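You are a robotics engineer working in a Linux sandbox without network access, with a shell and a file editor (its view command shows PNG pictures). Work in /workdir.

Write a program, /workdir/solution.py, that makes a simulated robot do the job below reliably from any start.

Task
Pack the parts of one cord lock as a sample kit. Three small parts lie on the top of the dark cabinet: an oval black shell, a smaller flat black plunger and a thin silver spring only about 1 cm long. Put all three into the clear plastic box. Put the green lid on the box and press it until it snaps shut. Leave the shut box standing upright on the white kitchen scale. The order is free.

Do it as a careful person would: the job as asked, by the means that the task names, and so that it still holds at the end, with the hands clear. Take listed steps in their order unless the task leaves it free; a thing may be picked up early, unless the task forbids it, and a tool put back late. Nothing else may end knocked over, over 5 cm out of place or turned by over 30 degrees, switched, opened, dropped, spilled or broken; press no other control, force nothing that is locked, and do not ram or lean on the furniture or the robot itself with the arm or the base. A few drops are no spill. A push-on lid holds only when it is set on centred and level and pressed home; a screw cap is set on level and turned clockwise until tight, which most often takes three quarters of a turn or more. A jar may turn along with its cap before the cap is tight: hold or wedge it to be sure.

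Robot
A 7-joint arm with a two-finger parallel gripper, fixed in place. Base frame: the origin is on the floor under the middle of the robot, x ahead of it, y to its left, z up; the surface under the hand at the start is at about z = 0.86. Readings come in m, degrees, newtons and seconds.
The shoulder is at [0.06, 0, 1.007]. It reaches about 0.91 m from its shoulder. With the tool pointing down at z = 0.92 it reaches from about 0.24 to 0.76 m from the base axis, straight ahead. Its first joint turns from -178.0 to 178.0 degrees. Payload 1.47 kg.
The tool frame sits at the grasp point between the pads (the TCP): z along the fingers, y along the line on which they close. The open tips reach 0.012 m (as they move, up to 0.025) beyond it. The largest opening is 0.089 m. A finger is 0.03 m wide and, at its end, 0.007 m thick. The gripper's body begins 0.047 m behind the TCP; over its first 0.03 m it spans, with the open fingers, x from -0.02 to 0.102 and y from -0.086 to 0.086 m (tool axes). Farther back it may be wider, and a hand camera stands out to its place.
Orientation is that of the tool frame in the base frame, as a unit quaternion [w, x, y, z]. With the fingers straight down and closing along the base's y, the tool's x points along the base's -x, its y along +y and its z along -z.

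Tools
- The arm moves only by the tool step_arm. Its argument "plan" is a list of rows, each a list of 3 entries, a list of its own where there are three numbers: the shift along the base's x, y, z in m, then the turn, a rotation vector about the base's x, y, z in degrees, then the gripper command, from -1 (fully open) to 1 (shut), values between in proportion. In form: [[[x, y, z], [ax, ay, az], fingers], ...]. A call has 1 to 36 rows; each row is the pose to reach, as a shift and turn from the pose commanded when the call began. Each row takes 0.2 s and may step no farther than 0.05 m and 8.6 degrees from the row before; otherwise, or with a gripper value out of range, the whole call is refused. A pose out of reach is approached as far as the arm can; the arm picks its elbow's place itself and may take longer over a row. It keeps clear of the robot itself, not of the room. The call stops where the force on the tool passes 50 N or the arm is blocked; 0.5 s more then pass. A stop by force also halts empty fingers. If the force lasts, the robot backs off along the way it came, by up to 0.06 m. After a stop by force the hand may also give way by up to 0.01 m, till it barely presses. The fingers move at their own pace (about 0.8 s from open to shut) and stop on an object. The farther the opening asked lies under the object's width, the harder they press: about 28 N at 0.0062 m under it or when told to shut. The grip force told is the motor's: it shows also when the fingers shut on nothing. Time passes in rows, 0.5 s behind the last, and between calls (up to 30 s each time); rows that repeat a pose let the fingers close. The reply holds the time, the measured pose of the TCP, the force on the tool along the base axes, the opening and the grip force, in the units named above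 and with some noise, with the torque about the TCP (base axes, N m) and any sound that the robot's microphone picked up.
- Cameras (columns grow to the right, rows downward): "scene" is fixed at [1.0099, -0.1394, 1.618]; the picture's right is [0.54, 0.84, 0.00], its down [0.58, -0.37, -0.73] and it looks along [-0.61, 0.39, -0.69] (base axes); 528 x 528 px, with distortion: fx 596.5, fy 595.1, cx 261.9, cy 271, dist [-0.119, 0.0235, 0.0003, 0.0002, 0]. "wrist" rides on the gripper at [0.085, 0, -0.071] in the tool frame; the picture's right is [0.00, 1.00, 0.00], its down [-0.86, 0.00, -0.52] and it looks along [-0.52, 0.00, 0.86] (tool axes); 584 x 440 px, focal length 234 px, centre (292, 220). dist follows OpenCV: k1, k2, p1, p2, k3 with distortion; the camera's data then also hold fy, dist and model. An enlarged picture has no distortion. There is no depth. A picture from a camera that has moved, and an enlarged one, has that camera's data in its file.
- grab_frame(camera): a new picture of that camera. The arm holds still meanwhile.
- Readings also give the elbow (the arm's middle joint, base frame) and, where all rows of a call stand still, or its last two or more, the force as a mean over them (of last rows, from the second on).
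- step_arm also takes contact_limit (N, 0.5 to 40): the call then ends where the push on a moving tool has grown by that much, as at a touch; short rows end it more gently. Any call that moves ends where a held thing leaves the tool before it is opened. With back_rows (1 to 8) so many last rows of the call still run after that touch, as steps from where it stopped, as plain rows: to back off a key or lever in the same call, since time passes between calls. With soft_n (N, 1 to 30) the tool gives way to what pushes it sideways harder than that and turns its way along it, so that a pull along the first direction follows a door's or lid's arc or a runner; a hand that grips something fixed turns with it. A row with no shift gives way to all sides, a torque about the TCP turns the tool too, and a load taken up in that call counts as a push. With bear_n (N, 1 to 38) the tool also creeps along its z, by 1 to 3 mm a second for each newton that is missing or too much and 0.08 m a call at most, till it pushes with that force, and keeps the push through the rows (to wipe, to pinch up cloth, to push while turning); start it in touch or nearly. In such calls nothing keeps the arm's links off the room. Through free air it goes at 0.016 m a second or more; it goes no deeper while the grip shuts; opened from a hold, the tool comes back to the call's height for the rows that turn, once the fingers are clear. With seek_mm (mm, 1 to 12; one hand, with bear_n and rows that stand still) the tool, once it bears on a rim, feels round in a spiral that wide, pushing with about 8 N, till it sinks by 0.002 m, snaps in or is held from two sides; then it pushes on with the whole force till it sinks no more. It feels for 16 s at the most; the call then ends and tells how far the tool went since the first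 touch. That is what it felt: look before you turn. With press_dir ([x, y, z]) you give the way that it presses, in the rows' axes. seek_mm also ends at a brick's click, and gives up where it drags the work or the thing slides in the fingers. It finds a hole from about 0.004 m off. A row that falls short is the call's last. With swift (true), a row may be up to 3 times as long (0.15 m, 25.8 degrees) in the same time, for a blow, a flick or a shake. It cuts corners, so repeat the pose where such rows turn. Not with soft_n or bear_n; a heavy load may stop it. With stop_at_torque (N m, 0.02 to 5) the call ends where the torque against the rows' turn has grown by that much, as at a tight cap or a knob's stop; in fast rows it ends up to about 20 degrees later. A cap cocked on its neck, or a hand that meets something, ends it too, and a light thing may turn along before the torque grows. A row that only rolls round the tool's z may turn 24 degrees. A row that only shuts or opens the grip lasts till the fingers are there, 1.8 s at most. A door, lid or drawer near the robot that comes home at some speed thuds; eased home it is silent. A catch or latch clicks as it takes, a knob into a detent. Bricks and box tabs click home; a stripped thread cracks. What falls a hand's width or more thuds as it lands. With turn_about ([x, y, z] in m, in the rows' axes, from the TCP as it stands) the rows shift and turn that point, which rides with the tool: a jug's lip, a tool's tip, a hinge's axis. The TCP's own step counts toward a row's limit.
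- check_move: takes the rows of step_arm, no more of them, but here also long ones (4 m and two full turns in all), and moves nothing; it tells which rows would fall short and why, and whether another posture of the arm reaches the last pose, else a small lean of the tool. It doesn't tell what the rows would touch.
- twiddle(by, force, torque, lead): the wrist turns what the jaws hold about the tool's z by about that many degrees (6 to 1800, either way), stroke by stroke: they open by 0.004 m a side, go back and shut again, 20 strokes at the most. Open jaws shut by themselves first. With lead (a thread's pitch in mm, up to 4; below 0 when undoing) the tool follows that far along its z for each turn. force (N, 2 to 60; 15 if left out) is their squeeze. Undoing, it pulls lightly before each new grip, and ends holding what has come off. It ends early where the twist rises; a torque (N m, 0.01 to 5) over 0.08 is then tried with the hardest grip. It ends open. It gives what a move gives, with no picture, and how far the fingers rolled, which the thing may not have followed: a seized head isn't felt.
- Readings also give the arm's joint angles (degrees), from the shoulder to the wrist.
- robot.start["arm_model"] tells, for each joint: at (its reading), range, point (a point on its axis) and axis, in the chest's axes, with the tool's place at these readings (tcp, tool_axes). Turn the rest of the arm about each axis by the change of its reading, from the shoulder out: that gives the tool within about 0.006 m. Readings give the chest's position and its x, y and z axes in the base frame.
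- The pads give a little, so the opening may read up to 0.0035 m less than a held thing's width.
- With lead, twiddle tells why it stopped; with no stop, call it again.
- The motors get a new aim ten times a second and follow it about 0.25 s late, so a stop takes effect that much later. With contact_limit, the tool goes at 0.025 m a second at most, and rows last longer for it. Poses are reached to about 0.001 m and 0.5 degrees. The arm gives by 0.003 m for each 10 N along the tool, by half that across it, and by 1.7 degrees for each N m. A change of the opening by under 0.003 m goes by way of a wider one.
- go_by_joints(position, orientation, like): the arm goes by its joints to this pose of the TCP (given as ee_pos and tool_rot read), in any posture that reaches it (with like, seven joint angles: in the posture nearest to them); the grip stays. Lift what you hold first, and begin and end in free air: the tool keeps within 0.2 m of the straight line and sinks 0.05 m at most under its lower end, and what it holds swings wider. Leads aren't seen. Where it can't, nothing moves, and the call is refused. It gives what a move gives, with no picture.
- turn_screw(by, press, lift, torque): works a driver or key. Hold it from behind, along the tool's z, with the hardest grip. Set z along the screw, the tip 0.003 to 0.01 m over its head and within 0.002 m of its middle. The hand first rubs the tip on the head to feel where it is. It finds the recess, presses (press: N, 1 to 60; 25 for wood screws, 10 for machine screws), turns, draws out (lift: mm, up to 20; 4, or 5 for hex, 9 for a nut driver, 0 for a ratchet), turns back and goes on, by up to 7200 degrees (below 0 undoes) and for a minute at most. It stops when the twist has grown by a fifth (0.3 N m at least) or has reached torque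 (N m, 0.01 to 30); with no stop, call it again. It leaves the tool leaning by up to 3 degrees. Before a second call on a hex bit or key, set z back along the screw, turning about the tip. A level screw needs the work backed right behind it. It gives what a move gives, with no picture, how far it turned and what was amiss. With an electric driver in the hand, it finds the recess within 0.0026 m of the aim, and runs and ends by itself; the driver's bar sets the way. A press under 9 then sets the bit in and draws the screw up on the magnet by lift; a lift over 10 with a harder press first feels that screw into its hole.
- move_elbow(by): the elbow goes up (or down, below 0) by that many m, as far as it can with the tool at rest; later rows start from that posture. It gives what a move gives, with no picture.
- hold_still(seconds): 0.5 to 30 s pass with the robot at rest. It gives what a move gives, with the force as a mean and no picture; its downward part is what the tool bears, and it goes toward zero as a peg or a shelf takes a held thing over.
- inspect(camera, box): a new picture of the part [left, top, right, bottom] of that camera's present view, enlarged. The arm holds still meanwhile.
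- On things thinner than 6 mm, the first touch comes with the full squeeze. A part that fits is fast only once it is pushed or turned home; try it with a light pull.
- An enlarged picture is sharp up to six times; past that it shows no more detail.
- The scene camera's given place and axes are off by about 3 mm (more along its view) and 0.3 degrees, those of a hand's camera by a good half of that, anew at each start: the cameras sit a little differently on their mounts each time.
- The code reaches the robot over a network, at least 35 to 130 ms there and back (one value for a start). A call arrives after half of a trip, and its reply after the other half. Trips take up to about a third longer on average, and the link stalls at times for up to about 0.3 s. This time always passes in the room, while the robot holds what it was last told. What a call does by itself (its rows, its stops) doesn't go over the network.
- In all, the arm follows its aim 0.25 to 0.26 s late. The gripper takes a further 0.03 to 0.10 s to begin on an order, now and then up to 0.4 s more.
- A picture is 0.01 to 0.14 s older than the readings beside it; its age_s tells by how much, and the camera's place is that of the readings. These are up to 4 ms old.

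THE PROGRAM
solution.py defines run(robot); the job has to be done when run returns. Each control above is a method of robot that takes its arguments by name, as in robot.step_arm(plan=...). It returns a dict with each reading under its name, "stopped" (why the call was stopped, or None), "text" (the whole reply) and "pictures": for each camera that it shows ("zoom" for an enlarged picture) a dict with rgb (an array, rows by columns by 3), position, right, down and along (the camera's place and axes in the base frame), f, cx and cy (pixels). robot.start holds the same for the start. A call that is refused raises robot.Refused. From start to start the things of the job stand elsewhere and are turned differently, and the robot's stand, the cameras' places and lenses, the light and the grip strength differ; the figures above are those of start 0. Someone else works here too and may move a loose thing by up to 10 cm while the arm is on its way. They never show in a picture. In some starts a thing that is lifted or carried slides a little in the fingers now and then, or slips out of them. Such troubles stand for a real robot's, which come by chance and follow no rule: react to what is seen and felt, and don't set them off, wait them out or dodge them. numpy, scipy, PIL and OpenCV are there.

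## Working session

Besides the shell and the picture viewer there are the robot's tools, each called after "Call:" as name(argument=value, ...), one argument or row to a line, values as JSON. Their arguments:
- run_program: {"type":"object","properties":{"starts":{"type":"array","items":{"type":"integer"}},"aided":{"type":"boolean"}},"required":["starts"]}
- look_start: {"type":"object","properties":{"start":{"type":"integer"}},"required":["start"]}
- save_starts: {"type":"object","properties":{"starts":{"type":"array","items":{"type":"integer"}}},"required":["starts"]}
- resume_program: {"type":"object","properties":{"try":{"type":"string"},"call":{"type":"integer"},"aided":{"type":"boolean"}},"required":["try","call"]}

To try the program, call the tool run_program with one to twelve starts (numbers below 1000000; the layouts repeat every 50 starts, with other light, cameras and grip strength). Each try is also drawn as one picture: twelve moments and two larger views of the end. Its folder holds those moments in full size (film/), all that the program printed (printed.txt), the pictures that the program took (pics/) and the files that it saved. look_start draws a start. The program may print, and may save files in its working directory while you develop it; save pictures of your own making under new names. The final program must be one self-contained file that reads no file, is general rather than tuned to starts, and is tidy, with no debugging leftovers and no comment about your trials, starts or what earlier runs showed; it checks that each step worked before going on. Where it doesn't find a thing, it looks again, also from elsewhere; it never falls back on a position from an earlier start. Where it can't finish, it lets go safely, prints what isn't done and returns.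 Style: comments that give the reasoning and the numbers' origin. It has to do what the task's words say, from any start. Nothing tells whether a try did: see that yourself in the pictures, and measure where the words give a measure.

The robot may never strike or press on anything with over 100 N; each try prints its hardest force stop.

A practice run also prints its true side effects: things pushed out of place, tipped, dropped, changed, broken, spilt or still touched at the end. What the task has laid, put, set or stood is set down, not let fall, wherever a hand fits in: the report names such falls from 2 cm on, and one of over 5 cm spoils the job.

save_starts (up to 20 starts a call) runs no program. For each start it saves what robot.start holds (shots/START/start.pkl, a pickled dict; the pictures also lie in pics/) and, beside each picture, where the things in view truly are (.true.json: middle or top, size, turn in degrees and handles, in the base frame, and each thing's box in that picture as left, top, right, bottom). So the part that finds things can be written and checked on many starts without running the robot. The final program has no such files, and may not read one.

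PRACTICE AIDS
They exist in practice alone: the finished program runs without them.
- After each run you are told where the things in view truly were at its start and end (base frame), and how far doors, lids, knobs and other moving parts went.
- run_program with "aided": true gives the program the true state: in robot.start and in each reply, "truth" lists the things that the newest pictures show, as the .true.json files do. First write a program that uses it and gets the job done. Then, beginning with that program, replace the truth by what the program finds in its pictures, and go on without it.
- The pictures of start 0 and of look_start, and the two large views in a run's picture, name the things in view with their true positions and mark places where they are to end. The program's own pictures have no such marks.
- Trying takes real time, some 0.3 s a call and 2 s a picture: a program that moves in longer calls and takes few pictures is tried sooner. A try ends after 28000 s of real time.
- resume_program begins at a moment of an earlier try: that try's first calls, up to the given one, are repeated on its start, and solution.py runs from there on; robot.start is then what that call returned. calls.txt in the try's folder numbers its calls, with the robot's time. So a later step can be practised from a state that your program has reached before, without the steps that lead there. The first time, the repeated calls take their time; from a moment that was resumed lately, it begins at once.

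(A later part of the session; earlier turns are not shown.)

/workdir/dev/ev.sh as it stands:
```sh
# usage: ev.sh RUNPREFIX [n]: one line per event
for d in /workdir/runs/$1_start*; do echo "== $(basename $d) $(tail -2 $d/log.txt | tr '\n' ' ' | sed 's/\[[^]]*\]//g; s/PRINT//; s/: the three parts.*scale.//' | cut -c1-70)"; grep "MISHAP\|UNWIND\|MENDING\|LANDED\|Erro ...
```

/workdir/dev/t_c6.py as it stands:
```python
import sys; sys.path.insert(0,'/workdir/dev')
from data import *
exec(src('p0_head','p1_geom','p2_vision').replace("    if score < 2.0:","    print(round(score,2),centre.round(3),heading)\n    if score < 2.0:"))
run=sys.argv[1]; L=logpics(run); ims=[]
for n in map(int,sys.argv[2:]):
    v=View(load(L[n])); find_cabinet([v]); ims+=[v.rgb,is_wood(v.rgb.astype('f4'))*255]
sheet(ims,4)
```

Call:
run_program(
  starts=[205,260,212,163,280,153,175,167,217,215,223,263],
  aided=true,
)

```text
start 205: the program ran to its end; ended at 359 s after 149 calls; force stops 0; side effects: none; picture: runs/078_start205/film.png
truly, at the start (base frame, m): cord lock shell middle [0.108, 0.481, 0.863], turned -97.0 degrees; spare lidded box middle [0.626, 0.412, 0.89], turned -61.0 degrees; cord lock plunger middle [0.261, 0.527, 0.862], turned -73.0 degrees; kitchen scale pan top [0.322, 0.679, 0.878], turned -45.0 degrees
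truly, at the end (base frame, m): cord lock shell middle [0.341, 0.625, 0.885], turned -115.0 degrees; spare lidded box middle [0.3, 0.658, 0.908], turned -45.0 degrees; lid middle [0.3, 0.658, 0.939], turned -45.0 degrees; kitchen scale tare button middle [0.287, 0.567, 0.879], slid to -0.0 (shut 0.0, open 0.002); kitchen scale middle [0.309, 0.667, 0.869], turned -45.0 degrees
truly, parts that move: kitchen scale tare button slides from 0 (shut) to 2 (open) mm: -0 at the start, -0 to -0 on the way, -0 at the end; left cabinet drawer slides from 0 (shut) to 320 (open) mm: 0 at the start, 0 to 0 on the way, 0 at the end; middle cabinet drawer slides from 0 (shut) to 320 (open) mm: 0 at the start, 0 to 0 on the way, 0 at the end; right cabinet drawer slides from 0 (shut) to 320 (open) mm: 0 at the start, 0 to 0 on the way, 0 at the end
Done: the three parts are in the shut box, which stands on the scale.

start 260: the program ran to its end; ended at 419 s after 194 calls; force stops 0; side effects: none; picture: runs/078_start260/film.png
truly, at the start (base frame, m): cord lock shell middle [0.512, 0.255, 0.863], turned -58.0 degrees; spare lidded box middle [0.582, 0.571, 0.89], turned 112.0 degrees; cord lock plunger middle [0.385, 0.244, 0.862], turned 165.0 degrees; kitchen scale pan top [0.288, 0.508, 0.878], turned 0.0 degrees; kitchen scale tare button middle [0.343, 0.404, 0.879], slid to -0.0 (shut 0.0, open 0.002); kitchen scale middle [0.288, 0.49, 0.869], turned 0.0 degrees; lid middle [0.598, 0.2, 0.878], turned 90.0 degrees; left cabinet drawer middle [0.376, 0.282, 0.735], slid to 0.0 (shut 0.0, open 0.32)
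truly, at the end (base frame, m): spare lidded box middle [0.291, 0.476, 0.908], turned -180.0 degrees; lid middle [0.291, 0.476, 0.937], turned 0.0 degrees; kitchen scale tare button middle [0.343, 0.404, 0.879], slid to -0.0 (shut 0.0, open 0.002); kitchen scale middle [0.288, 0.49, 0.869], turned 0.0 degrees
truly, parts that move: kitchen scale tare button slides from 0 (shut) to 2 (open) mm: -0 at the start, -0 to -0 on the way, -0 at the end; left cabinet drawer slides from 0 (shut) to 320 (open) mm: 0 at the start, 0 to 0 on the way, 0 at the end; middle cabinet drawer slides from 0 (shut) to 320 (open) mm: 0 at the start, 0 to 0 on the way, 0 at the end; right cabinet drawer slides from 0 (shut) to 320 (open) mm: 0 at the start, 0 to 0 on the way, 0 at the end
Done: the three parts are in the shut box, which stands on the scale.

start 212: the program ran to its end; ended at 298 s after 124 calls; force stops 0; side effects: none; picture: runs/078_start212/film.png
truly, at the start (base frame, m): cord lock shell middle [0.492, 0.132, 0.863], turned -116.0 degrees; spare lidded box middle [0.736, 0.076, 0.89], turned 99.0 degrees; cord lock plunger middle [0.443, 0.318, 0.862], turned 69.0 degrees; kitchen scale pan top [0.658, 0.429, 0.878], turned -90.0 degrees; kitchen scale tare button middle [0.554, 0.374, 0.879], slid to -0.0 (shut 0.0, open 0.002); lid middle [0.35, 0.119, 0.878], turned 0.0 degrees; kitchen scale middle [0.64, 0.429, 0.869], turned -90.0 degrees; left cabinet drawer middle [0.432, 0.324, 0.735], slid to 0.0 (shut 0.0, open 0.32)
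truly, at the end (base frame, m): lid middle [0.628, 0.417, 0.939], turned 105.0 degrees; kitchen scale tare button middle [0.554, 0.374, 0.879], slid to -0.0 (shut 0.0, open 0.002); kitchen scale middle [0.64, 0.429, 0.869], turned -90.0 degrees
truly, parts that move: kitchen scale tare button slides from 0 (shut) to 2 (open) mm: -0 at the start, -0 to -0 on the way, -0 at the end; left cabinet drawer slides from 0 (shut) to 320 (open) mm: 0 at the start, 0 to 0 on the way, 0 at the end; middle cabinet drawer slides from 0 (shut) to 320 (open) mm: 0 at the start, 0 to 0 on the way, 0 at the end
Done: the three parts are in the shut box, which stands on the scale.

start 163: the program ran to its end; ended at 1103 s after 513 calls; force stops 0; side effects: none; picture: runs/078_start163/film.png
truly, at the start (base frame, m): cord lock shell middle [0.425, 0.395, 0.863], turned -112.0 degrees; spare lidded box middle [0.605, 0.382, 0.89], turned -118.0 degrees; cord lock plunger middle [0.194, 0.331, 0.862], turned 135.0 degrees; kitchen scale pan top [0.339, 0.662, 0.878], turned -45.0 degrees; lid middle [0.34, 0.225, 0.878], turned 45.0 degrees
truly, at the end (base frame, m): cord lock shell middle [0.287, 0.645, 0.885], turned 48.0 degrees; spare lidded box middle [0.321, 0.644, 0.908], turned 135.0 degrees; cord lock plunger middle [0.321, 0.608, 0.884], turned -134.0 degrees; kitchen scale pan top [0.339, 0.662, 0.878], turned -45.0 degrees; lid middle [0.321, 0.644, 0.937], turned -45.0 degrees; kitchen scale tare button middle [0.304, 0.55, 0.879], slid to -0.0 (shut 0.0, open 0.002); kitchen scale middle [0.326, 0.65, 0.869], turned -45.0 degrees; left cabinet drawer middle [0.148, 0.535, 0.735], slid to 0.0 (shut 0.0, open 0.32)
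truly, parts that move: kitchen scale tare button slides from 0 (shut) to 2 (open) mm: -0 at the start, -0 to -0 on the way, -0 at the end; left cabinet drawer slides from 0 (shut) to 320 (open) mm: 0 at the start, 0 to 0 on the way, 0 at the end; middle cabinet drawer slides from 0 (shut) to 320 (open) mm: 0 at the start, 0 to 0 on the way, 0 at the end; right cabinet drawer slides from 0 (shut) to 320 (open) mm: 0 at the start, 0 to 0 on the way, 0 at the end
Done: the three parts are in the shut box, which stands on the scale.

start 280: the program ran to its end; ended at 327 s after 138 calls; force stops 0; side effects: none; picture: runs/078_start280/film.png
truly, at the start (base frame, m): cord lock shell middle [0.662, 0.361, 0.863], turned -155.0 degrees; spare lidded box middle [0.504, 0.56, 0.89], turned -42.0 degrees; cord lock plunger middle [0.285, 0.399, 0.862], turned -24.0 degrees; kitchen scale pan top [0.27, 0.589, 0.878], turned 0.0 degrees
truly, at the end (base frame, m): cord lock shell middle [0.247, 0.564, 0.885], turned -92.0 degrees; spare lidded box middle [0.272, 0.566, 0.908], turned 180.0 degrees; kitchen scale pan top [0.27, 0.589, 0.878], turned 0.0 degrees; lid middle [0.272, 0.566, 0.937], turned 0.0 degrees; kitchen scale tare button middle [0.325, 0.485, 0.879], slid to -0.0 (shut 0.0, open 0.002); kitchen scale middle [0.27, 0.571, 0.869], turned 0.0 degrees; left cabinet drawer middle [0.326, 0.383, 0.735], slid to 0.0 (shut 0.0, open 0.32)
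truly, parts that move: kitchen scale tare button slides from 0 (shut) to 2 (open) mm: -0 at the start, -0 to -0 on the way, -0 at the end; left cabinet drawer slides from 0 (shut) to 320 (open) mm: 0 at the start, 0 to 0 on the way, 0 at the end; middle cabinet drawer slides from 0 (shut) to 320 (open) mm: 0 at the start, 0 to 0 on the way, 0 at the end; right cabinet drawer slides from 0 (shut) to 320 (open) mm: 0 at the start, 0 to 0 on the way, 0 at the end
Done: the three parts are in the shut box, which stands on the scale.

start 153: the program ran to its end; ended at 337 s after 145 calls; force stops 0; side effects: none; picture: runs/078_start153/film.png
truly, at the start (base frame, m): cord lock shell middle [0.428, 0.394, 0.863], turned 27.0 degrees; spare lidded box middle [0.633, 0.252, 0.89], turned 107.0 degrees; cord lock plunger middle [0.54, 0.348, 0.862], turned -131.0 degrees; kitchen scale pan top [0.439, 0.562, 0.878], turned -45.0 degrees; lid middle [0.441, 0.125, 0.878], turned 45.0 degrees
truly, at the end (base frame, m): spare lidded box middle [0.432, 0.55, 0.908], turned 135.0 degrees; lid middle [0.433, 0.55, 0.939], turned 135.0 degrees; kitchen scale tare button middle [0.405, 0.45, 0.879], slid to -0.0 (shut 0.0, open 0.002); kitchen scale middle [0.427, 0.549, 0.869], turned -45.0 degrees; left cabinet drawer middle [0.289, 0.393, 0.735], slid to 0.0 (shut 0.0, open 0.32)
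truly, parts that move: kitchen scale tare button slides from 0 (shut) to 2 (open) mm: -0 at the start, -0 to -0 on the way, -0 at the end; left cabinet drawer slides from 0 (shut) to 320 (open) mm: 0 at the start, 0 to 0 on the way, 0 at the end; middle cabinet drawer slides from 0 (shut) to 320 (open) mm: 0 at the start, 0 to 0 on the way, 0 at the end
Done: the three parts are in the shut box, which stands on the scale.

start 175: the program ran to its end; ended at 328 s after 134 calls; force stops 0; side effects: none; picture: runs/078_start175/film.png
truly, at the start (base frame, m): cord lock shell middle [0.594, 0.579, 0.863], turned -112.0 degrees; spare lidded box middle [0.483, 0.65, 0.89], turned 97.0 degrees; cord lock plunger middle [0.306, 0.359, 0.862], turned -70.0 degrees; kitchen scale pan top [0.32, 0.646, 0.878], turned 0.0 degrees; kitchen scale tare button middle [0.375, 0.542, 0.879], slid to -0.0 (shut 0.0, open 0.002); kitchen scale middle [0.32, 0.628, 0.869], turned 0.0 degrees
truly, at the end (base frame, m): lid middle [0.319, 0.628, 0.937], turned 180.0 degrees; kitchen scale tare button middle [0.375, 0.542, 0.879], slid to -0.0 (shut 0.0, open 0.002); kitchen scale middle [0.32, 0.628, 0.869], turned 0.0 degrees
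truly, parts that move: kitchen scale tare button slides from 0 (shut) to 2 (open) mm: -0 at the start, -0 to -0 on the way, -0 at the end; left cabinet drawer slides from 0 (shut) to 320 (open) mm: 0 at the start, 0 to 0 on the way, 0 at the end; middle cabinet drawer slides from 0 (shut) to 320 (open) mm: 0 at the start, 0 to 0 on the way, 0 at the end
Done: the three parts are in the shut box, which stands on the scale.

start 167: the program ran to its end; ended at 504 s after 231 calls; force stops 0; side effects: none; picture: runs/078_start167/film.png
truly, at the start (base frame, m): cord lock shell middle [0.381, 0.179, 0.863], turned 177.0 degrees; spare lidded box middle [0.658, 0.211, 0.89], turned -127.0 degrees; cord lock plunger middle [0.293, 0.344, 0.862], turned -107.0 degrees; kitchen scale pan top [0.462, 0.539, 0.878], turned -45.0 degrees; lid middle [0.463, 0.102, 0.878], turned 45.0 degrees; kitchen scale tare button middle [0.427, 0.427, 0.879], slid to -0.0 (shut 0.0, open 0.002); kitchen scale middle [0.449, 0.527, 0.869], turned -45.0 degrees; middle cabinet drawer middle [0.497, 0.186, 0.735], slid to 0.0 (shut 0.0, open 0.32)
truly, at the end (base frame, m): spare lidded box middle [0.449, 0.529, 0.908], turned -45.0 degrees; lid middle [0.449, 0.529, 0.939], turned 135.0 degrees; kitchen scale tare button middle [0.427, 0.427, 0.879], slid to -0.0 (shut 0.0, open 0.002); kitchen scale middle [0.449, 0.527, 0.869], turned -45.0 degrees; left cabinet drawer middle [0.289, 0.393, 0.735], slid to 0.0 (shut 0.0, open 0.32)
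truly, parts that move: kitchen scale tare button slides from 0 (shut) to 2 (open) mm: -0 at the start, -0 to -0 on the way, -0 at the end; middle cabinet drawer slides from 0 (shut) to 320 (open) mm: 0 at the start, 0 to 0 on the way, 0 at the end; left cabinet drawer slides from 0 (shut) to 320 (open) mm: 0 at the start, 0 to 0 on the way, 0 at the end; right cabinet drawer slides from 0 (shut) to 320 (open) mm: 0 at the start, 0 to 0 on the way, 0 at the end
Done: the three parts are in the shut box, which stands on the scale.

start 217: the program ran to its end; ended at 330 s after 138 calls; force stops 0; side effects: none; picture: runs/078_start217/film.png
truly, at the start (base frame, m): cord lock shell middle [0.381, 0.179, 0.863], turned 177.0 degrees; spare lidded box middle [0.658, 0.211, 0.89], turned -127.0 degrees; cord lock plunger middle [0.293, 0.344, 0.862], turned -107.0 degrees; kitchen scale pan top [0.462, 0.539, 0.878], turned -45.0 degrees; lid middle [0.463, 0.102, 0.878], turned 45.0 degrees
truly, at the end (base frame, m): spare lidded box middle [0.448, 0.527, 0.908], turned 135.0 degrees; lid middle [0.448, 0.527, 0.937], turned 135.0 degrees; kitchen scale tare button middle [0.427, 0.427, 0.879], slid to -0.0 (shut 0.0, open 0.002); kitchen scale middle [0.449, 0.527, 0.869], turned -45.0 degrees; left cabinet drawer middle [0.289, 0.393, 0.735], slid to 0.0 (shut 0.0, open 0.32)
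truly, parts that move: kitchen scale tare button slides from 0 (shut) to 2 (open) mm: -0 at the start, -0 to -0 on the way, -0 at the end; left cabinet drawer slides from 0 (shut) to 320 (open) mm: 0 at the start, 0 to 0 on the way, 0 at the end; middle cabinet drawer slides from 0 (shut) to 320 (open) mm: 0 at the start, 0 to 0 on the way, 0 at the end; right cabinet drawer slides from 0 (shut) to 320 (open) mm: 0 at the start, 0 to 0 on the way, 0 at the end
Done: the three parts are in the shut box, which stands on the scale.

start 215: the program ran to its end; ended at 336 s after 143 calls; force stops 0; side effects: none; picture: runs/078_start215/film.png
truly, at the start (base frame, m): cord lock shell middle [0.513, 0.243, 0.863], turned 162.0 degrees; spare lidded box middle [0.602, 0.602, 0.89], turned 178.0 degrees; cord lock plunger middle [0.428, 0.346, 0.862], turned -32.0 degrees; kitchen scale pan top [0.398, 0.608, 0.878], turned 0.0 degrees; kitchen scale tare button middle [0.453, 0.504, 0.879], slid to -0.0 (shut 0.0, open 0.002); kitchen scale middle [0.398, 0.59, 0.869], turned 0.0 degrees
truly, at the end (base frame, m): lid middle [0.393, 0.587, 0.937], turned 180.0 degrees; kitchen scale tare button middle [0.453, 0.504, 0.879], slid to -0.0 (shut 0.0, open 0.002); kitchen scale middle [0.398, 0.59, 0.869], turned 0.0 degrees; left cabinet drawer middle [0.376, 0.383, 0.735], slid to 0.0 (shut 0.0, open 0.32)
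truly, parts that move: kitchen scale tare button slides from 0 (shut) to 2 (open) mm: -0 at the start, -0 to -0 on the way, -0 at the end; left cabinet drawer slides from 0 (shut) to 320 (open) mm: 0 at the start, 0 to 0 on the way, 0 at the end; middle cabinet drawer slides from 0 (shut) to 320 (open) mm: 0 at the start, 0 to 0 on the way, 0 at the end; right cabinet drawer slides from 0 (shut) to 320 (open) mm: 0 at the start, 0 to 0 on the way, 0 at the end
Done: the three parts are in the shut box, which stands on the scale.

start 223: the program ran to its end; ended at 244 s after 101 calls; force stops 0; side effects: none; picture: runs/078_start223/film.png
truly, at the start (base frame, m): cord lock shell middle [0.347, 0.315, 0.863], turned 70.0 degrees; spare lidded box middle [0.673, 0.155, 0.89], turned 120.0 degrees; cord lock plunger middle [0.516, 0.245, 0.862], turned -107.0 degrees; kitchen scale pan top [0.466, 0.535, 0.878], turned -45.0 degrees; kitchen scale tare button middle [0.431, 0.423, 0.879], slid to -0.0 (shut 0.0, open 0.002); lid middle [0.467, 0.098, 0.878], turned 45.0 degrees
truly, at the end (base frame, m): cord lock shell middle [0.473, 0.51, 0.885], turned 46.0 degrees; spare lidded box middle [0.454, 0.524, 0.908], turned 135.0 degrees; kitchen scale pan top [0.466, 0.535, 0.878], turned -45.0 degrees; lid middle [0.454, 0.524, 0.937], turned 135.0 degrees; kitchen scale tare button middle [0.431, 0.423, 0.879], slid to -0.0 (shut 0.0, open 0.002); kitchen scale middle [0.453, 0.522, 0.869], turned -45.0 degrees
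truly, parts that move: kitchen scale tare button slides from 0 (shut) to 2 (open) mm: -0 at the start, -0 to -0 on the way, -0 at the end; left cabinet drawer slides from 0 (shut) to 320 (open) mm: 0 at the start, 0 to 0 on the way, 0 at the end; middle cabinet drawer slides from 0 (shut) to 320 (open) mm: 0 at the start, 0 to 0 on the way, 0 at the end; right cabinet drawer slides from 0 (shut) to 320 (open) mm: 0 at the start, 0 to 0 on the way, 0 at the end
Done: the three parts are in the shut box, which stands on the scale.

start 263: the program ran to its end; ended at 306 s after 126 calls; force stops 0; side effects: none; picture: runs/078_start263/film.png
truly, at the start (base frame, m): cord lock shell middle [0.425, 0.395, 0.863], turned -112.0 degrees; spare lidded box middle [0.605, 0.382, 0.89], turned -118.0 degrees; cord lock plunger middle [0.194, 0.331, 0.862], turned 135.0 degrees; kitchen scale pan top [0.339, 0.662, 0.878], turned -45.0 degrees; kitchen scale tare button middle [0.304, 0.55, 0.879], slid to -0.0 (shut 0.0, open 0.002); kitchen scale middle [0.326, 0.65, 0.869], turned -45.0 degrees; left cabinet drawer middle [0.148, 0.535, 0.735], slid to 0.0 (shut 0.0, open 0.32)
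truly, at the end (base frame, m): cord lock shell middle [0.358, 0.607, 0.885], turned -115.0 degrees; spare lidded box middle [0.317, 0.645, 0.908], turned -44.0 degrees; cord lock plunger middle [0.3, 0.665, 0.884], turned 46.0 degrees; lid middle [0.317, 0.645, 0.937], turned 136.0 degrees; kitchen scale tare button middle [0.304, 0.55, 0.879], slid to -0.0 (shut 0.0, open 0.002); kitchen scale middle [0.326, 0.65, 0.869], turned -45.0 degrees; left cabinet drawer middle [0.148, 0.535, 0.735], slid to 0.0 (shut 0.0, open 0.32)
truly, parts that move: kitchen scale tare button slides from 0 (shut) to 2 (open) mm: -0 at the start, -0 to -0 on the way, -0 at the end; left cabinet drawer slides from 0 (shut) to 320 (open) mm: 0 at the start, 0 to 0 on the way, 0 at the end; middle cabinet drawer slides from 0 (shut) to 320 (open) mm: 0 at the start, 0 to 0 on the way, 0 at the end; right cabinet drawer slides from 0 (shut) to 320 (open) mm: 0 at the start, 0 to 0 on the way, 0 at the end
Done: the three parts are in the shut box, which stands on the scale.
```

```bash
cd /workdir/dev && bash ev.sh 078 700
```

```text
== 078_start153   Done  END iii real 315 
27 MOVE_BOX ; 101 UNWIND [-111. 48. 148. 130. -29. 82. 28.]; 109 PUT_LID ; 110 ! row 8: slip; (+2 repeats)
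== 078_start163   Done  END iii real 1047 
29 MOVE_BOX ; 95 ! the box met the scale; 207 PUT_LID ; 208 ! row 9: slip; 295 ! row 16: slip; 382 ! the lid lies upside down; 388 ASIDE ; 403 UNWIND [ 18. -31. 27. 126. 17. 70. -15.]; 498 PUT_LID ; (+3 repeats)
== 078_start167   Done  END iii real 478 
19 MOVE_BOX ; 21 ! the box has been moved; 65 ! row 1: slip; 145 MOVE_BOX ; 169 PUT_LID ; 184 ! the lid did not snap; 188 ASIDE ; 215 PUT_LID ; 
== 078_start175   Done  END iii real 307 
29 MOVE_BOX ; 31 ! the box has been moved; 119 PUT_LID ; (+2 repeats)
== 078_start205   Done  END iii real 321 
39 MOVE_BOX ; 118 ! nohold lid; 134 PUT_LID ; (+1 repeats)
== 078_start212   Done  END iii real 278 
27 MOVE_BOX ; 109 PUT_LID ; (+1 repeats)
== 078_start215   Done  END iii real 305 
21 MOVE_BOX ; 67 SLIDE_OUT spring; 110 ! nohold lid; 128 PUT_LID ; (+1 repeats)
== 078_start217   Done  END iii real 310 
19 MOVE_BOX ; 69 ! row 10: slip; 123 PUT_LID ; (+2 repeats)
== 078_start223   Done  END iii real 227 
62 MOVE_BOX ; 86 PUT_LID ; 
== 078_start260   Done  END iii real 385 
27 MOVE_BOX ; 66 ! row 29: slip; 177 PUT_LID ; (+1 repeats)
== 078_start263   Done  END iii real 295 
28 MOVE_BOX ; 111 PUT_LID ; (+1 repeats)
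== 078_start280   Done  END iii real 301 
29 MOVE_BOX ; 31 ! the box has been moved; 123 PUT_LID ; (+2 repeats)
```

```bash
cd /workdir/runs && f(){ awk -F'[][ ]+' -v a=$2 -v b=$3 '$2>=a && $2<=b' $1/log.txt | grep -v "JOINTS\|match\|CHECK\|  parts *$\|LET_GO\|hold the load" | grep -v "refine .* 0\.[0-6]" | sed 's/170.0x98.0//; s/162.0x90.0//; s/  */ /g' | awk '{k=$0; if(k!=p) print; p=k}' | cut -c1-150; echo; }; f 078_start163 88 112 | head -24; f 078_start167 168 190| head -24; f 078_start205 114 119; f 078_start215 106 111
```

```text
[ 88 213.7] MOVE_BOX 
[ 90 216.9] refine box 0.89 (0.5645,0.3477,0.9251) h44.8 err along 2.3 across 1.6 yaw -0.2 tilt 0 z [0.86, 0.921]
[ 92 221.6] grip 0.0000 -> 0.0072
[ 94 226.4] TRUTH moved cord lock shell [0.541, 0.334, 0.874] -> [0.465, 0.458, 0.876] -152.0 38
[ 94 226.4] TRUTH moved cord lock plunger [0.577, 0.368, 0.872] -> [0.442, 0.502, 0.873] 30.0 38
[ 94 226.4] TRUTH moved small spring [0.559, 0.35, 0.872] -> [0.46, 0.481, 0.868] 33.0 88
[ 95 229.8] TRUTH moved cord lock shell [0.465, 0.458, 0.876] -> [0.427, 0.507, 0.884] -137.0 38
[ 95 229.8] TRUTH moved cord lock plunger [0.442, 0.502, 0.873] -> [0.392, 0.543, 0.881] 45.0 38
[ 95 229.8] TRUTH moved small spring [0.46, 0.481, 0.868] -> [0.415, 0.528, 0.876] 45.0 83
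[ 95 229.8] MISHAP the box met the scale
[ 96 233.9] TRUTH moved cord lock shell [0.427, 0.507, 0.884] -> [0.564, 0.313, 0.874] 138.0 1
[ 96 233.9] TRUTH moved cord lock plunger [0.392, 0.543, 0.881] -> [0.602, 0.347, 0.872] -44.0 1
[ 96 233.9] TRUTH moved small spring [0.415, 0.528, 0.876] -> [0.587, 0.323, 0.871] -44.0 46
[ 97 236.6] feel -6.6 xy err 0.6 at (0.5341,0.3762,0.9374) h45.1 p-0.1 r6.0 w 0.0077
[ 98 238.0] grip 0.0177 -> 0.0173
[101 242.6] MOVE_BOX 
[103 245.6] refine box 0.85 (0.5665,0.3459,0.9254) h45.0 err along 3.1 across -0.4 yaw -0.0 tilt 0 z [0.86, 0.921]
[105 250.1] grip 0.0000 -> 0.0071
[106 251.5] TRUTH moved cord lock shell [0.563, 0.311, 0.867] -> [0.563, 0.311, 0.883] 138.0 0
[106 251.5] TRUTH moved cord lock plunger [0.601, 0.345, 0.866] -> [0.601, 0.345, 0.881] -44.0 0
[106 251.5] TRUTH moved small spring [0.587, 0.32, 0.865] -> [0.587, 0.321, 0.881] -44.0 45
[107 254.9] TRUTH moved cord lock shell [0.563, 0.311, 0.883] -> [0.442, 0.475, 0.92] 69.0 1
[107 254.9] TRUTH moved cord lock plunger [0.601, 0.345, 0.881] -> [0.488, 0.452, 0.918] -113.0 1
[107 254.9] TRUTH moved small spring [0.587, 0.321, 0.881] -> [0.46, 0.456, 0.918] -114.0 44
[168 356.7] grip 0.0000 -> 0.0122
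[169 358.1] PUT_LID 
[171 364.5] refine lid 0.79 (0.4435,0.5204,0.9693) h134.8 err along -0.1 across 2.2 yaw -0.2 tilt 0 z [0.956, 0.974]
[173 370.5] feel 8.3 xy err 0.7 at (0.4121,0.4950,0.9768) h134.8 p-0.4 r-0.1 w 0.0122
[174 371.9] grip 0.0220 -> 0.0219
[175 373.3] lid-box u 2.1 v 2.2 z 37 tilt 7 yaw -1.0
[175 373.3] PUSH_LID 
[179 382.8] lid-box u 0.6 v 6.4 z 38 tilt 11 yaw -1.0
[179 382.8] PRESS_LID 
[181 388.3] feel 6.2 xy err 1.1 at (0.4441,0.5244,0.9757) h134.1 p-0.1 r0.3 w 0.0
[183 396.0] feel 6.3 xy err 2.1 at (0.4448,0.5251,0.9758) h134.0 p-0.1 r0.6 w 0.0
[184 397.4] MISHAP the lid did not snap
[185 399.0] grip 0.0100 -> 0.0099
[188 404.3] LAY_LID_ASIDE 
[188 404.3] MOVE_LID 

[115 280.0] refine lid 0.88 (0.3214,0.2420,0.8815) h44.7 err along -1.2 across 1.2 yaw -0.3 tilt 0 z [0.87, 0.887]
[116 285.0] feel -0.1 xy err 0.2 at (0.2921,0.2732,0.9079) h44.9 p-0.0 r0.1 w 0.0301
[118 287.9] grip 0.0000 -> 0.0002
[118 287.9] MISHAP the fingers do not hold the lid
[119 289.3] grip 0.0102 -> 0.0099

[107 253.8] refine lid 0.88 (0.7086,0.3007,0.8827) h90.0 err along 0.7 across -0.6 yaw -0.0 tilt 0 z [0.87, 0.887]
[108 258.4] feel -0.1 xy err 0.1 at (0.6645,0.3015,0.9079) h-89.8 p-0.0 r0.2 w 0.0302
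[110 261.1] grip 0.0000 -> 0.0001
[110 261.1] MISHAP the fingers do not hold the lid
[111 262.5] grip 0.0101 -> 0.0101
```

Call:
run_program(
  starts=[309,311,314,316,318,319,320,321,322,324,326,327],
  aided=true,
)

```text
start 309: the program ran to its end; ended at 922 s after 461 calls; force stops 0; side effects: none; picture: runs/079_start309/film.png
truly, at the start (base frame, m): cord lock shell middle [0.465, 0.236, 0.863], turned 61.0 degrees; spare lidded box middle [0.502, 0.464, 0.89], turned -178.0 degrees; kitchen scale pan top [0.269, 0.508, 0.878], turned 0.0 degrees; lid middle [0.579, 0.2, 0.878], turned 90.0 degrees
truly, at the end (base frame, m): spare lidded box middle [0.273, 0.489, 0.908], turned -179.0 degrees; lid middle [0.273, 0.489, 0.937], turned 1.0 degrees; kitchen scale tare button middle [0.324, 0.404, 0.879], slid to -0.0 (shut 0.0, open 0.002); kitchen scale middle [0.269, 0.49, 0.869], turned 0.0 degrees
truly, parts that move: kitchen scale tare button slides from 0 (shut) to 2 (open) mm: -0 at the start, -0 to -0 on the way, -0 at the end; left cabinet drawer slides from 0 (shut) to 320 (open) mm: 0 at the start, 0 to 0 on the way, 0 at the end; middle cabinet drawer slides from 0 (shut) to 320 (open) mm: 0 at the start, 0 to 0 on the way, 0 at the end; right cabinet drawer slides from 0 (shut) to 320 (open) mm: 0 at the start, 0 to 0 on the way, 0 at the end
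Done: the three parts are in the shut box, which stands on the scale.

start 311: the program ran to its end; ended at 285 s after 119 calls; force stops 0; side effects: none; picture: runs/079_start311/film.png
truly, at the start (base frame, m): cord lock shell middle [0.424, 0.228, 0.863], turned -43.0 degrees; spare lidded box middle [0.5, 0.492, 0.89], turned -75.0 degrees; cord lock plunger middle [0.422, 0.394, 0.862], turned -27.0 degrees; kitchen scale pan top [0.325, 0.558, 0.878], turned 0.0 degrees; kitchen scale tare button middle [0.38, 0.454, 0.879], slid to -0.0 (shut 0.0, open 0.002); lid middle [0.635, 0.25, 0.878], turned 90.0 degrees
truly, at the end (base frame, m): cord lock shell middle [0.302, 0.531, 0.885], turned -92.0 degrees; spare lidded box middle [0.332, 0.537, 0.908], turned -180.0 degrees; lid middle [0.332, 0.537, 0.939], turned 0.0 degrees; kitchen scale tare button middle [0.38, 0.454, 0.879], slid to -0.0 (shut 0.0, open 0.002); kitchen scale middle [0.325, 0.54, 0.869], turned 0.0 degrees
truly, parts that move: kitchen scale tare button slides from 0 (shut) to 2 (open) mm: -0 at the start, -0 to -0 on the way, -0 at the end; left cabinet drawer slides from 0 (shut) to 320 (open) mm: 0 at the start, 0 to 0 on the way, 0 at the end; middle cabinet drawer slides from 0 (shut) to 320 (open) mm: 0 at the start, 0 to 0 on the way, 0 at the end
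Done: the three parts are in the shut box, which stands on the scale.

start 314: the program ran to its end; ended at 331 s after 143 calls; force stops 0; side effects: none; picture: runs/079_start314/film.png
truly, at the start (base frame, m): cord lock shell middle [0.348, -0.297, 0.863], turned -119.0 degrees; spare lidded box middle [0.547, -0.671, 0.89], turned 151.0 degrees; cord lock plunger middle [0.282, -0.354, 0.862], turned 28.0 degrees; kitchen scale pan top [0.606, -0.32, 0.878], turned -90.0 degrees
truly, at the end (base frame, m): spare lidded box middle [0.589, -0.321, 0.908], turned -90.0 degrees; lid middle [0.589, -0.321, 0.937], turned 90.0 degrees; kitchen scale tare button middle [0.502, -0.375, 0.879], slid to -0.0 (shut 0.0, open 0.002); kitchen scale middle [0.588, -0.32, 0.869], turned -90.0 degrees
truly, parts that move: kitchen scale tare button slides from 0 (shut) to 2 (open) mm: -0 at the start, -0 to -0 on the way, -0 at the end; left cabinet drawer slides from 0 (shut) to 320 (open) mm: 0 at the start, 0 to 0 on the way, 0 at the end; middle cabinet drawer slides from 0 (shut) to 320 (open) mm: 0 at the start, 0 to 0 on the way, 0 at the end
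Done: the three parts are in the shut box, which stands on the scale.

start 316: the program ran to its end; ended at 231 s after 97 calls; force stops 0; side effects: none; picture: runs/079_start316/film.png
truly, at the start (base frame, m): cord lock shell middle [0.387, 0.2, 0.863], turned -146.0 degrees; spare lidded box middle [0.653, 0.261, 0.89], turned -170.0 degrees; cord lock plunger middle [0.369, 0.227, 0.862], turned 12.0 degrees; kitchen scale pan top [0.432, 0.569, 0.878], turned -45.0 degrees; lid middle [0.433, 0.132, 0.878], turned 45.0 degrees
truly, at the end (base frame, m): spare lidded box middle [0.423, 0.559, 0.908], turned -46.0 degrees; lid middle [0.423, 0.559, 0.937], turned 134.0 degrees; kitchen scale tare button middle [0.397, 0.457, 0.879], slid to -0.0 (shut 0.0, open 0.002); kitchen scale middle [0.419, 0.556, 0.869], turned -45.0 degrees
truly, parts that move: kitchen scale tare button slides from 0 (shut) to 2 (open) mm: -0 at the start, -0 to -0 on the way, -0 at the end; middle cabinet drawer slides from 0 (shut) to 320 (open) mm: 0 at the start, 0 to 0 on the way, 0 at the end; left cabinet drawer slides from 0 (shut) to 320 (open) mm: 0 at the start, 0 to 0 on the way, 0 at the end
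Done: the three parts are in the shut box, which stands on the scale.

start 318: the program ran to its end; ended at 319 s after 136 calls; force stops 0; side effects: none; picture: runs/079_start318/film.png
truly, at the start (base frame, m): cord lock shell middle [0.491, 0.344, 0.863], turned -95.0 degrees; spare lidded box middle [0.496, 0.652, 0.89], turned 130.0 degrees; cord lock plunger middle [0.43, 0.334, 0.862], turned -28.0 degrees; kitchen scale pan top [0.27, 0.645, 0.878], turned 0.0 degrees; kitchen scale tare button middle [0.325, 0.541, 0.879], slid to -0.0 (shut 0.0, open 0.002); kitchen scale middle [0.27, 0.627, 0.869], turned 0.0 degrees
truly, at the end (base frame, m): spare lidded box middle [0.269, 0.631, 0.908], turned -180.0 degrees; lid middle [0.268, 0.63, 0.939], turned 0.0 degrees; kitchen scale tare button middle [0.325, 0.541, 0.879], slid to -0.0 (shut 0.0, open 0.002); kitchen scale middle [0.27, 0.627, 0.869], turned 0.0 degrees
truly, parts that move: kitchen scale tare button slides from 0 (shut) to 2 (open) mm: -0 at the start, -0 to -0 on the way, -0 at the end; left cabinet drawer slides from 0 (shut) to 320 (open) mm: 0 at the start, 0 to 0 on the way, 0 at the end; middle cabinet drawer slides from 0 (shut) to 320 (open) mm: 0 at the start, 0 to 0 on the way, 0 at the end
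Done: the three parts are in the shut box, which stands on the scale.

start 319: the program ran to its end; ended at 331 s after 137 calls; force stops 0; side effects: none; picture: runs/079_start319/film.png
truly, at the start (base frame, m): cord lock shell middle [0.466, -0.008, 0.863], turned -127.0 degrees; spare lidded box middle [0.695, -0.089, 0.89], turned -42.0 degrees; cord lock plunger middle [0.334, 0.342, 0.862], turned -23.0 degrees; kitchen scale pan top [0.658, 0.32, 0.878], turned -90.0 degrees; lid middle [0.35, 0.01, 0.878], turned 0.0 degrees; kitchen scale tare button middle [0.554, 0.265, 0.879], slid to -0.0 (shut 0.0, open 0.002)
truly, at the end (base frame, m): spare lidded box middle [0.644, 0.315, 0.908], turned 90.0 degrees; lid middle [0.644, 0.315, 0.939], turned 90.0 degrees; kitchen scale tare button middle [0.554, 0.265, 0.879], slid to -0.0 (shut 0.0, open 0.002); kitchen scale middle [0.64, 0.32, 0.869], turned -90.0 degrees; left cabinet drawer middle [0.432, 0.324, 0.735], slid to 0.0 (shut 0.0, open 0.32)
truly, parts that move: kitchen scale tare button slides from 0 (shut) to 2 (open) mm: -0 at the start, -0 to -0 on the way, -0 at the end; left cabinet drawer slides from 0 (shut) to 320 (open) mm: 0 at the start, 0 to 0 on the way, 0 at the end; middle cabinet drawer slides from 0 (shut) to 320 (open) mm: 0 at the start, 0 to 0 on the way, 0 at the end; right cabinet drawer slides from 0 (shut) to 320 (open) mm: 0 at the start, 0 to 0 on the way, 0 at the end
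Done: the three parts are in the shut box, which stands on the scale.

start 320: the program ran to its end; ended at 324 s after 141 calls; force stops 0; side effects: none; picture: runs/079_start320/film.png
truly, at the start (base frame, m): cord lock shell middle [0.409, 0.385, 0.863], turned 73.0 degrees; spare lidded box middle [0.564, 0.428, 0.89], turned 108.0 degrees; cord lock plunger middle [0.275, 0.203, 0.862], turned -152.0 degrees; kitchen scale pan top [0.32, 0.54, 0.878], turned 0.0 degrees
truly, at the end (base frame, m): spare lidded box middle [0.321, 0.522, 0.908], turned 180.0 degrees; lid middle [0.321, 0.522, 0.939], turned 0.0 degrees; kitchen scale tare button middle [0.375, 0.436, 0.879], slid to -0.0 (shut 0.0, open 0.002); kitchen scale middle [0.32, 0.522, 0.869], turned 0.0 degrees
truly, parts that move: kitchen scale tare button slides from 0 (shut) to 2 (open) mm: -0 at the start, -0 to -0 on the way, -0 at the end; left cabinet drawer slides from 0 (shut) to 320 (open) mm: 0 at the start, 0 to 0 on the way, 0 at the end; middle cabinet drawer slides from 0 (shut) to 320 (open) mm: 0 at the start, 0 to 0 on the way, 0 at the end
Done: the three parts are in the shut box, which stands on the scale.

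start 321: the program ran to its end; ended at 288 s after 119 calls; force stops 0; side effects: none; picture: runs/079_start321/film.png
truly, at the start (base frame, m): cord lock shell middle [0.383, 0.202, 0.863], turned -9.0 degrees; spare lidded box middle [0.639, 0.448, 0.89], turned -111.0 degrees; cord lock plunger middle [0.318, 0.161, 0.862], turned -49.0 degrees; kitchen scale pan top [0.32, 0.551, 0.878], turned 0.0 degrees; lid middle [0.63, 0.243, 0.878], turned 90.0 degrees
truly, at the end (base frame, m): spare lidded box middle [0.32, 0.537, 0.908], turned 180.0 degrees; lid middle [0.32, 0.537, 0.939], turned 0.0 degrees; kitchen scale tare button middle [0.375, 0.447, 0.879], slid to -0.0 (shut 0.0, open 0.002); kitchen scale middle [0.32, 0.533, 0.869], turned 0.0 degrees
truly, parts that move: kitchen scale tare button slides from 0 (shut) to 2 (open) mm: -0 at the start, -0 to -0 on the way, -0 at the end; left cabinet drawer slides from 0 (shut) to 320 (open) mm: 0 at the start, 0 to 0 on the way, 0 at the end
Done: the three parts are in the shut box, which stands on the scale.

start 322: the program ran to its end; ended at 607 s after 272 calls; force stops 0; side effects: none; picture: runs/079_start322/film.png
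truly, at the start (base frame, m): cord lock shell middle [0.727, 0.456, 0.863], turned -6.0 degrees; spare lidded box middle [0.583, 0.61, 0.89], turned 58.0 degrees; cord lock plunger middle [0.411, 0.246, 0.862], turned 28.0 degrees; kitchen scale pan top [0.398, 0.558, 0.878], turned 0.0 degrees
truly, at the end (base frame, m): spare lidded box middle [0.398, 0.55, 0.908], turned 0.0 degrees; lid middle [0.399, 0.55, 0.939], turned 180.0 degrees; kitchen scale middle [0.398, 0.54, 0.869], turned 0.0 degrees; kitchen scale tare button middle [0.453, 0.454, 0.879], slid to -0.0 (shut 0.0, open 0.002); left cabinet drawer middle [0.376, 0.333, 0.735], slid to 0.0 (shut 0.0, open 0.32)
truly, parts that move: kitchen scale tare button slides from 0 (shut) to 2 (open) mm: -0 at the start, -0 to -0 on the way, -0 at the end; left cabinet drawer slides from 0 (shut) to 320 (open) mm: 0 at the start, 0 to 0 on the way, 0 at the end; middle cabinet drawer slides from 0 (shut) to 320 (open) mm: 0 at the start, 0 to 0 on the way, 0 at the end; right cabinet drawer slides from 0 (shut) to 320 (open) mm: 0 at the start, 0 to 0 on the way, 0 at the end
Done: the three parts are in the shut box, which stands on the scale.

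start 324: the program ran to its end; ended at 299 s after 124 calls; force stops 0; side effects: none; picture: runs/079_start324/film.png
truly, at the start (base frame, m): cord lock shell middle [0.238, 0.544, 0.863], turned 98.0 degrees; spare lidded box middle [0.687, 0.358, 0.89], turned -155.0 degrees; cord lock plunger middle [0.202, 0.287, 0.862], turned -179.0 degrees; kitchen scale pan top [0.39, 0.612, 0.878], turned -45.0 degrees; kitchen scale tare button middle [0.355, 0.499, 0.879], slid to -0.0 (shut 0.0, open 0.002); lid middle [0.391, 0.175, 0.878], turned 45.0 degrees
truly, at the end (base frame, m): cord lock shell middle [0.367, 0.618, 0.885], turned 88.0 degrees; spare lidded box middle [0.379, 0.6, 0.908], turned 135.0 degrees; cord lock plunger middle [0.401, 0.582, 0.884], turned -137.0 degrees; kitchen scale pan top [0.39, 0.612, 0.878], turned -45.0 degrees; lid middle [0.379, 0.6, 0.937], turned 135.0 degrees; kitchen scale tare button middle [0.355, 0.499, 0.879], slid to -0.0 (shut 0.0, open 0.002); kitchen scale middle [0.377, 0.599, 0.869], turned -45.0 degrees; left cabinet drawer middle [0.218, 0.464, 0.735], slid to 0.0 (shut 0.0, open 0.32)
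truly, parts that move: kitchen scale tare button slides from 0 (shut) to 2 (open) mm: -0 at the start, -0 to -0 on the way, -0 at the end; left cabinet drawer slides from 0 (shut) to 320 (open) mm: 0 at the start, 0 to 0 on the way, 0 at the end; middle cabinet drawer slides from 0 (shut) to 320 (open) mm: 0 at the start, 0 to 0 on the way, 0 at the end; right cabinet drawer slides from 0 (shut) to 320 (open) mm: 0 at the start, 0 to 0 on the way, 0 at the end
Done: the three parts are in the shut box, which stands on the scale.

start 326: the program ran to its end; ended at 366 s after 172 calls; force stops 0; side effects: none; picture: runs/079_start326/film.png
truly, at the start (base frame, m): cord lock shell middle [0.293, 0.364, 0.863], turned 21.0 degrees; spare lidded box middle [0.587, 0.558, 0.89], turned -94.0 degrees; cord lock plunger middle [0.356, 0.338, 0.862], turned -77.0 degrees; kitchen scale pan top [0.289, 0.558, 0.878], turned 0.0 degrees; kitchen scale tare button middle [0.344, 0.454, 0.879], slid to -0.0 (shut 0.0, open 0.002); kitchen scale middle [0.289, 0.54, 0.869], turned 0.0 degrees
truly, at the end (base frame, m): cord lock shell middle [0.293, 0.364, 0.863], turned 21.0 degrees; spare lidded box middle [0.587, 0.558, 0.89], turned -94.0 degrees; cord lock plunger middle [0.356, 0.338, 0.862], turned -77.0 degrees; kitchen scale pan top [0.289, 0.558, 0.878], turned 0.0 degrees
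truly, parts that move: kitchen scale tare button slides from 0 (shut) to 2 (open) mm: -0 at the start, -0 to -0 on the way, -0 at the end
Not done: the spring was not seen in the box; the shell was not seen in the box; the plunger was not seen in the box; the lid is not shut; the box is not on the scale.

start 327: the program ran to its end; ended at 444 s after 209 calls; force stops 0; side effects: none; picture: runs/079_start327/film.png
truly, at the start (base frame, m): cord lock shell middle [0.506, 0.232, 0.863], turned -139.0 degrees; spare lidded box middle [0.407, 0.337, 0.89], turned -178.0 degrees; cord lock plunger middle [0.394, 0.224, 0.862], turned -80.0 degrees; kitchen scale pan top [0.27, 0.558, 0.878], turned 0.0 degrees; kitchen scale middle [0.27, 0.54, 0.869], turned 0.0 degrees; kitchen scale tare button middle [0.325, 0.454, 0.879], slid to -0.0 (shut 0.0, open 0.002)
truly, at the end (base frame, m): spare lidded box middle [0.274, 0.539, 0.908], turned 180.0 degrees; lid middle [0.274, 0.539, 0.937], turned 0.0 degrees; kitchen scale tare button middle [0.325, 0.454, 0.879], slid to -0.0 (shut 0.0, open 0.002); kitchen scale middle [0.27, 0.54, 0.869], turned 0.0 degrees
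truly, parts that move: kitchen scale tare button slides from 0 (shut) to 2 (open) mm: -0 at the start, -0 to -0 on the way, -0 at the end; left cabinet drawer slides from 0 (shut) to 320 (open) mm: 0 at the start, 0 to 0 on the way, 0 at the end; middle cabinet drawer slides from 0 (shut) to 320 (open) mm: 0 at the start, 0 to 0 on the way, 0 at the end; right cabinet drawer slides from 0 (shut) to 320 (open) mm: 0 at the start, 0 to 0 on the way, 0 at the end
Done: the three parts are in the shut box, which stands on the scale.
```

```bash
cd /workdir/dev && bash ev.sh 079 420; grep -v "JOINTS" ../runs/079_start326/log.txt | sed 's/170.0x98.0//; s/162.0x90.0//; s/  */ /g' | cut -c1-140 | head -60
```

```text
== 079_start309   Done  END iii real 905 
77 MOVE_BOX ; 97 ! row 17: slip; 252 ASIDE ; 257 ! nohold lid; 318 ! row 18: slip; 326 UNWIND [ 170. 30. -122. 107. 30. 79. -23.]; 361 PUT_LID ; 362 ! row 10: slip; 383 ! row 17: slip; 389 ASIDE ; 415 PUT_LID ; 416 ! row 21: slip; 420 ASIDE ; 446 PUT_LID ; (+3 repeats)
== 079_start311   Done  END iii real 331 
23 MOVE_BOX ; 104 PUT_LID ; (+1 repeats)
== 079_start314   Done  END iii real 398 
27 MOVE_BOX ; 109 ! row 3: slip; 128 PUT_LID ; (+1 repeats)
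== 079_start316   Done  END iii real 276 
58 MOVE_BOX ; 82 PUT_LID ; 
== 079_start318   Done  END iii real 381 
21 MOVE_BOX ; 27 ! row 13: slip; 102 PUT_LID ; 103 ! row 8: slip; (+2 repeats)
== 079_start319   Done  END iii real 408 
29 MOVE_BOX ; 65 ! row 4: slip; 122 PUT_LID ; (+1 repeats)
== 079_start320   Done  END iii real 384 
23 MOVE_BOX ; 29 ! row 16: slip; 31 UNWIND [-124. -50. 131. 50. 41. 90. 22.]; 81 MOVE_BOX ; 105 PUT_LID ; 106 ! row 11: slip; (+1 repeats)
== 079_start321   Done  END iii real 353 
21 MOVE_BOX ; 102 PUT_LID ; (+1 repeats)
== 079_start322   Done  END iii real 654 
31 MOVE_BOX ; 55 ! the box has been moved; 102 ! nohold spring; 124 ! row 2: slip; 136 MOVE_BOX ; 156 ! row 3: slip; 164 SLIDE_OUT spring; 184 MOVE_BOX ; 205 ! row 10: slip; 244 PUT_LID ; 259 ! the lid did not snap; 263 ASIDE ; 268 ! the lid has snapped shut at the touch; (+2 repeats)
== 079_start324   Done  END iii real 363 
29 MOVE_BOX ; 109 PUT_LID ; (+1 repeats)
== 079_start326   Not done: the spring was not seen in the box; the shell was not seen
14 MENDING [ 53. -55. 20. 118. 18. 84. 0.]; 16 MENDING [ 89. -48. 8. 118. -6. 80. 22.]; 23 ! the cabinet was not found; 38 MENDING [114. -47. -2. 117. -21. 85. 36.]; 40 MENDING [114. -46. -2. 116. -20. 84. 36.]; 47 ! the cabinet was not found; 62 MENDING [120. -47. -4. 117. -24. 87. 40.]; 64 MENDING [120. -46. -4. 116. -24. 86. 40.]; 66 MENDING [120. -47. -5. 116. -24. 86. 39.]; 71 ! the cabinet was not found; 86 MEN
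== 079_start327   Done  END iii real 501 
23 MOVE_BOX ; 47 ! nohold spring; 155 UNWIND [144. -8. -71. 98. -9. 73. 7.]; 169 PUT_LID ; 170 ! row 16: slip; (+2 repeats)
[ 3 6.2] cabinet None
[ 5 9.8] cabinet None
[ 7 14.3] cabinet None
[ 9 20.0] cabinet None
[ 12 28.2] cabinet None
[ 14 35.3] MENDING [ 53. -55. 20. 118. 18. 84. 0.]
[ 15 36.7] mended [ 89. -48. 8. 118. -6. 81. 22.]
[ 16 37.8] MENDING [ 89. -48. 8. 118. -6. 80. 22.]
[ 17 38.7] mended [ 89. -48. 8. 118. -6. 80. 22.]
[ 18 39.7] MENDING [ 89. -48. 8. 118. -6. 80. 22.]
[ 19 40.6] mended [ 89. -48. 8. 118. -6. 80. 22.]
[ 19 40.6] travel off (-0.2914,0.2548,1.2552) h144.1 p31.2 r0.0 (0.0375,0.3026,1.2546) h72.6 p31.2 r0.0
[ 20 40.6] cabinet None
[ 23 50.3] cabinet None
[ 23 50.3] MISHAP the cabinet was not found
[ 23 50.3] LET_GO 
[ 24 52.4] grip 0.0885 -> 0.0885
[ 27 59.0] cabinet None
[ 29 62.5] cabinet None
[ 31 67.1] cabinet None
[ 33 72.8] cabinet None
[ 36 80.9] cabinet None
[ 38 87.9] MENDING [114. -47. -2. 117. -21. 85. 36.]
[ 39 88.8] mended [114. -47. -2. 117. -21. 85. 36.]
[ 40 89.9] MENDING [114. -46. -2. 116. -20. 84. 36.]
[ 41 90.8] mended [114. -46. -2. 116. -20. 84. 36.]
[ 42 91.8] MENDING [114. -46. -2. 116. -20. 84. 36.]
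[ 43 92.7] mended [114. -46. -2. 116. -20. 84. 36.]
[ 43 92.7] travel off (-0.2914,0.2548,1.2552) h144.1 p31.2 r0.0 (0.0357,0.3034,1.2566) h73.1 p31.1 r-0.2
[ 44 92.7] cabinet None
[ 47 102.1] cabinet None
[ 47 102.1] MISHAP the cabinet was not found
[ 47 102.1] LET_GO 
[ 48 104.2] grip 0.0885 -> 0.0885
[ 51 110.9] cabinet None
[ 53 114.4] cabinet None
[ 55 118.9] cabinet None
[ 57 124.5] cabinet None
[ 60 132.5] cabinet None
[ 62 139.4] MENDING [120. -47. -4. 117. -24. 87. 40.]
[ 63 140.3] mended [120. -47. -4. 117. -24. 87. 40.]
[ 64 141.4] MENDING [120. -46. -4. 116. -24. 86. 40.]
[ 65 142.3] mended [120. -46. -4. 116. -24. 86. 40.]
[ 66 143.3] MENDING [120. -47. -5. 116. -24. 86. 39.]
[ 67 144.3] mended [120. -47. -5. 116. -24. 86. 39.]
[ 67 144.3] travel off (-0.2914,0.2548,1.2552) h144.1 p31.2 r0.0 (0.0354,0.3022,1.2556) h73.0 p31.3 r0.1
[ 68 144.3] cabinet None
[ 71 153.8] cabinet None
[ 71 153.8] MISHAP the cabinet was not found
[ 71 153.8] LET_GO 
[ 72 155.8] grip 0.0885 -> 0.0885
[ 75 162.5] cabinet None
[ 77 165.9] cabinet None
[ 79 170.4] cabinet None
[ 81 176.0] cabinet None
[ 84 184.1] cabinet None
[ 86 191.1] MENDING [130. -48. -8. 116. -30. 90. 45.]
[ 87 192.0] mended [130. -48. -8. 116. -30. 90. 45.]
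[ 88 193.1] MENDING [130. -47. -8. 116. -29. 90. 45.]
[ 89 194.0] mended [130. -47. -8. 116. -29. 90. 45.]
```

```bash
cd /workdir/dev && sed -i "s/is_wood(v.rgb.astype('f4'))/is_wood(v.rgb.astype('f4'),v)/; s/sheet(ims,4)/s=View(load(f'\/workdir\/runs\/{run}\/pics\/000_scene.png')); ims+=[s.rgb,is_wood(s.rgb.astype('f4'),s)*255]; sheet(ims,4,maxw=1500)/" t_c6.py && python t_c6.py 079_start326 3 5 7
```

```text
0.42 [0.635 0.24  0.86 ] 90.0
0.25 [0.94  0.305 0.86 ] 38.25
0.76 [0.68 0.43 0.86] 179.0
```

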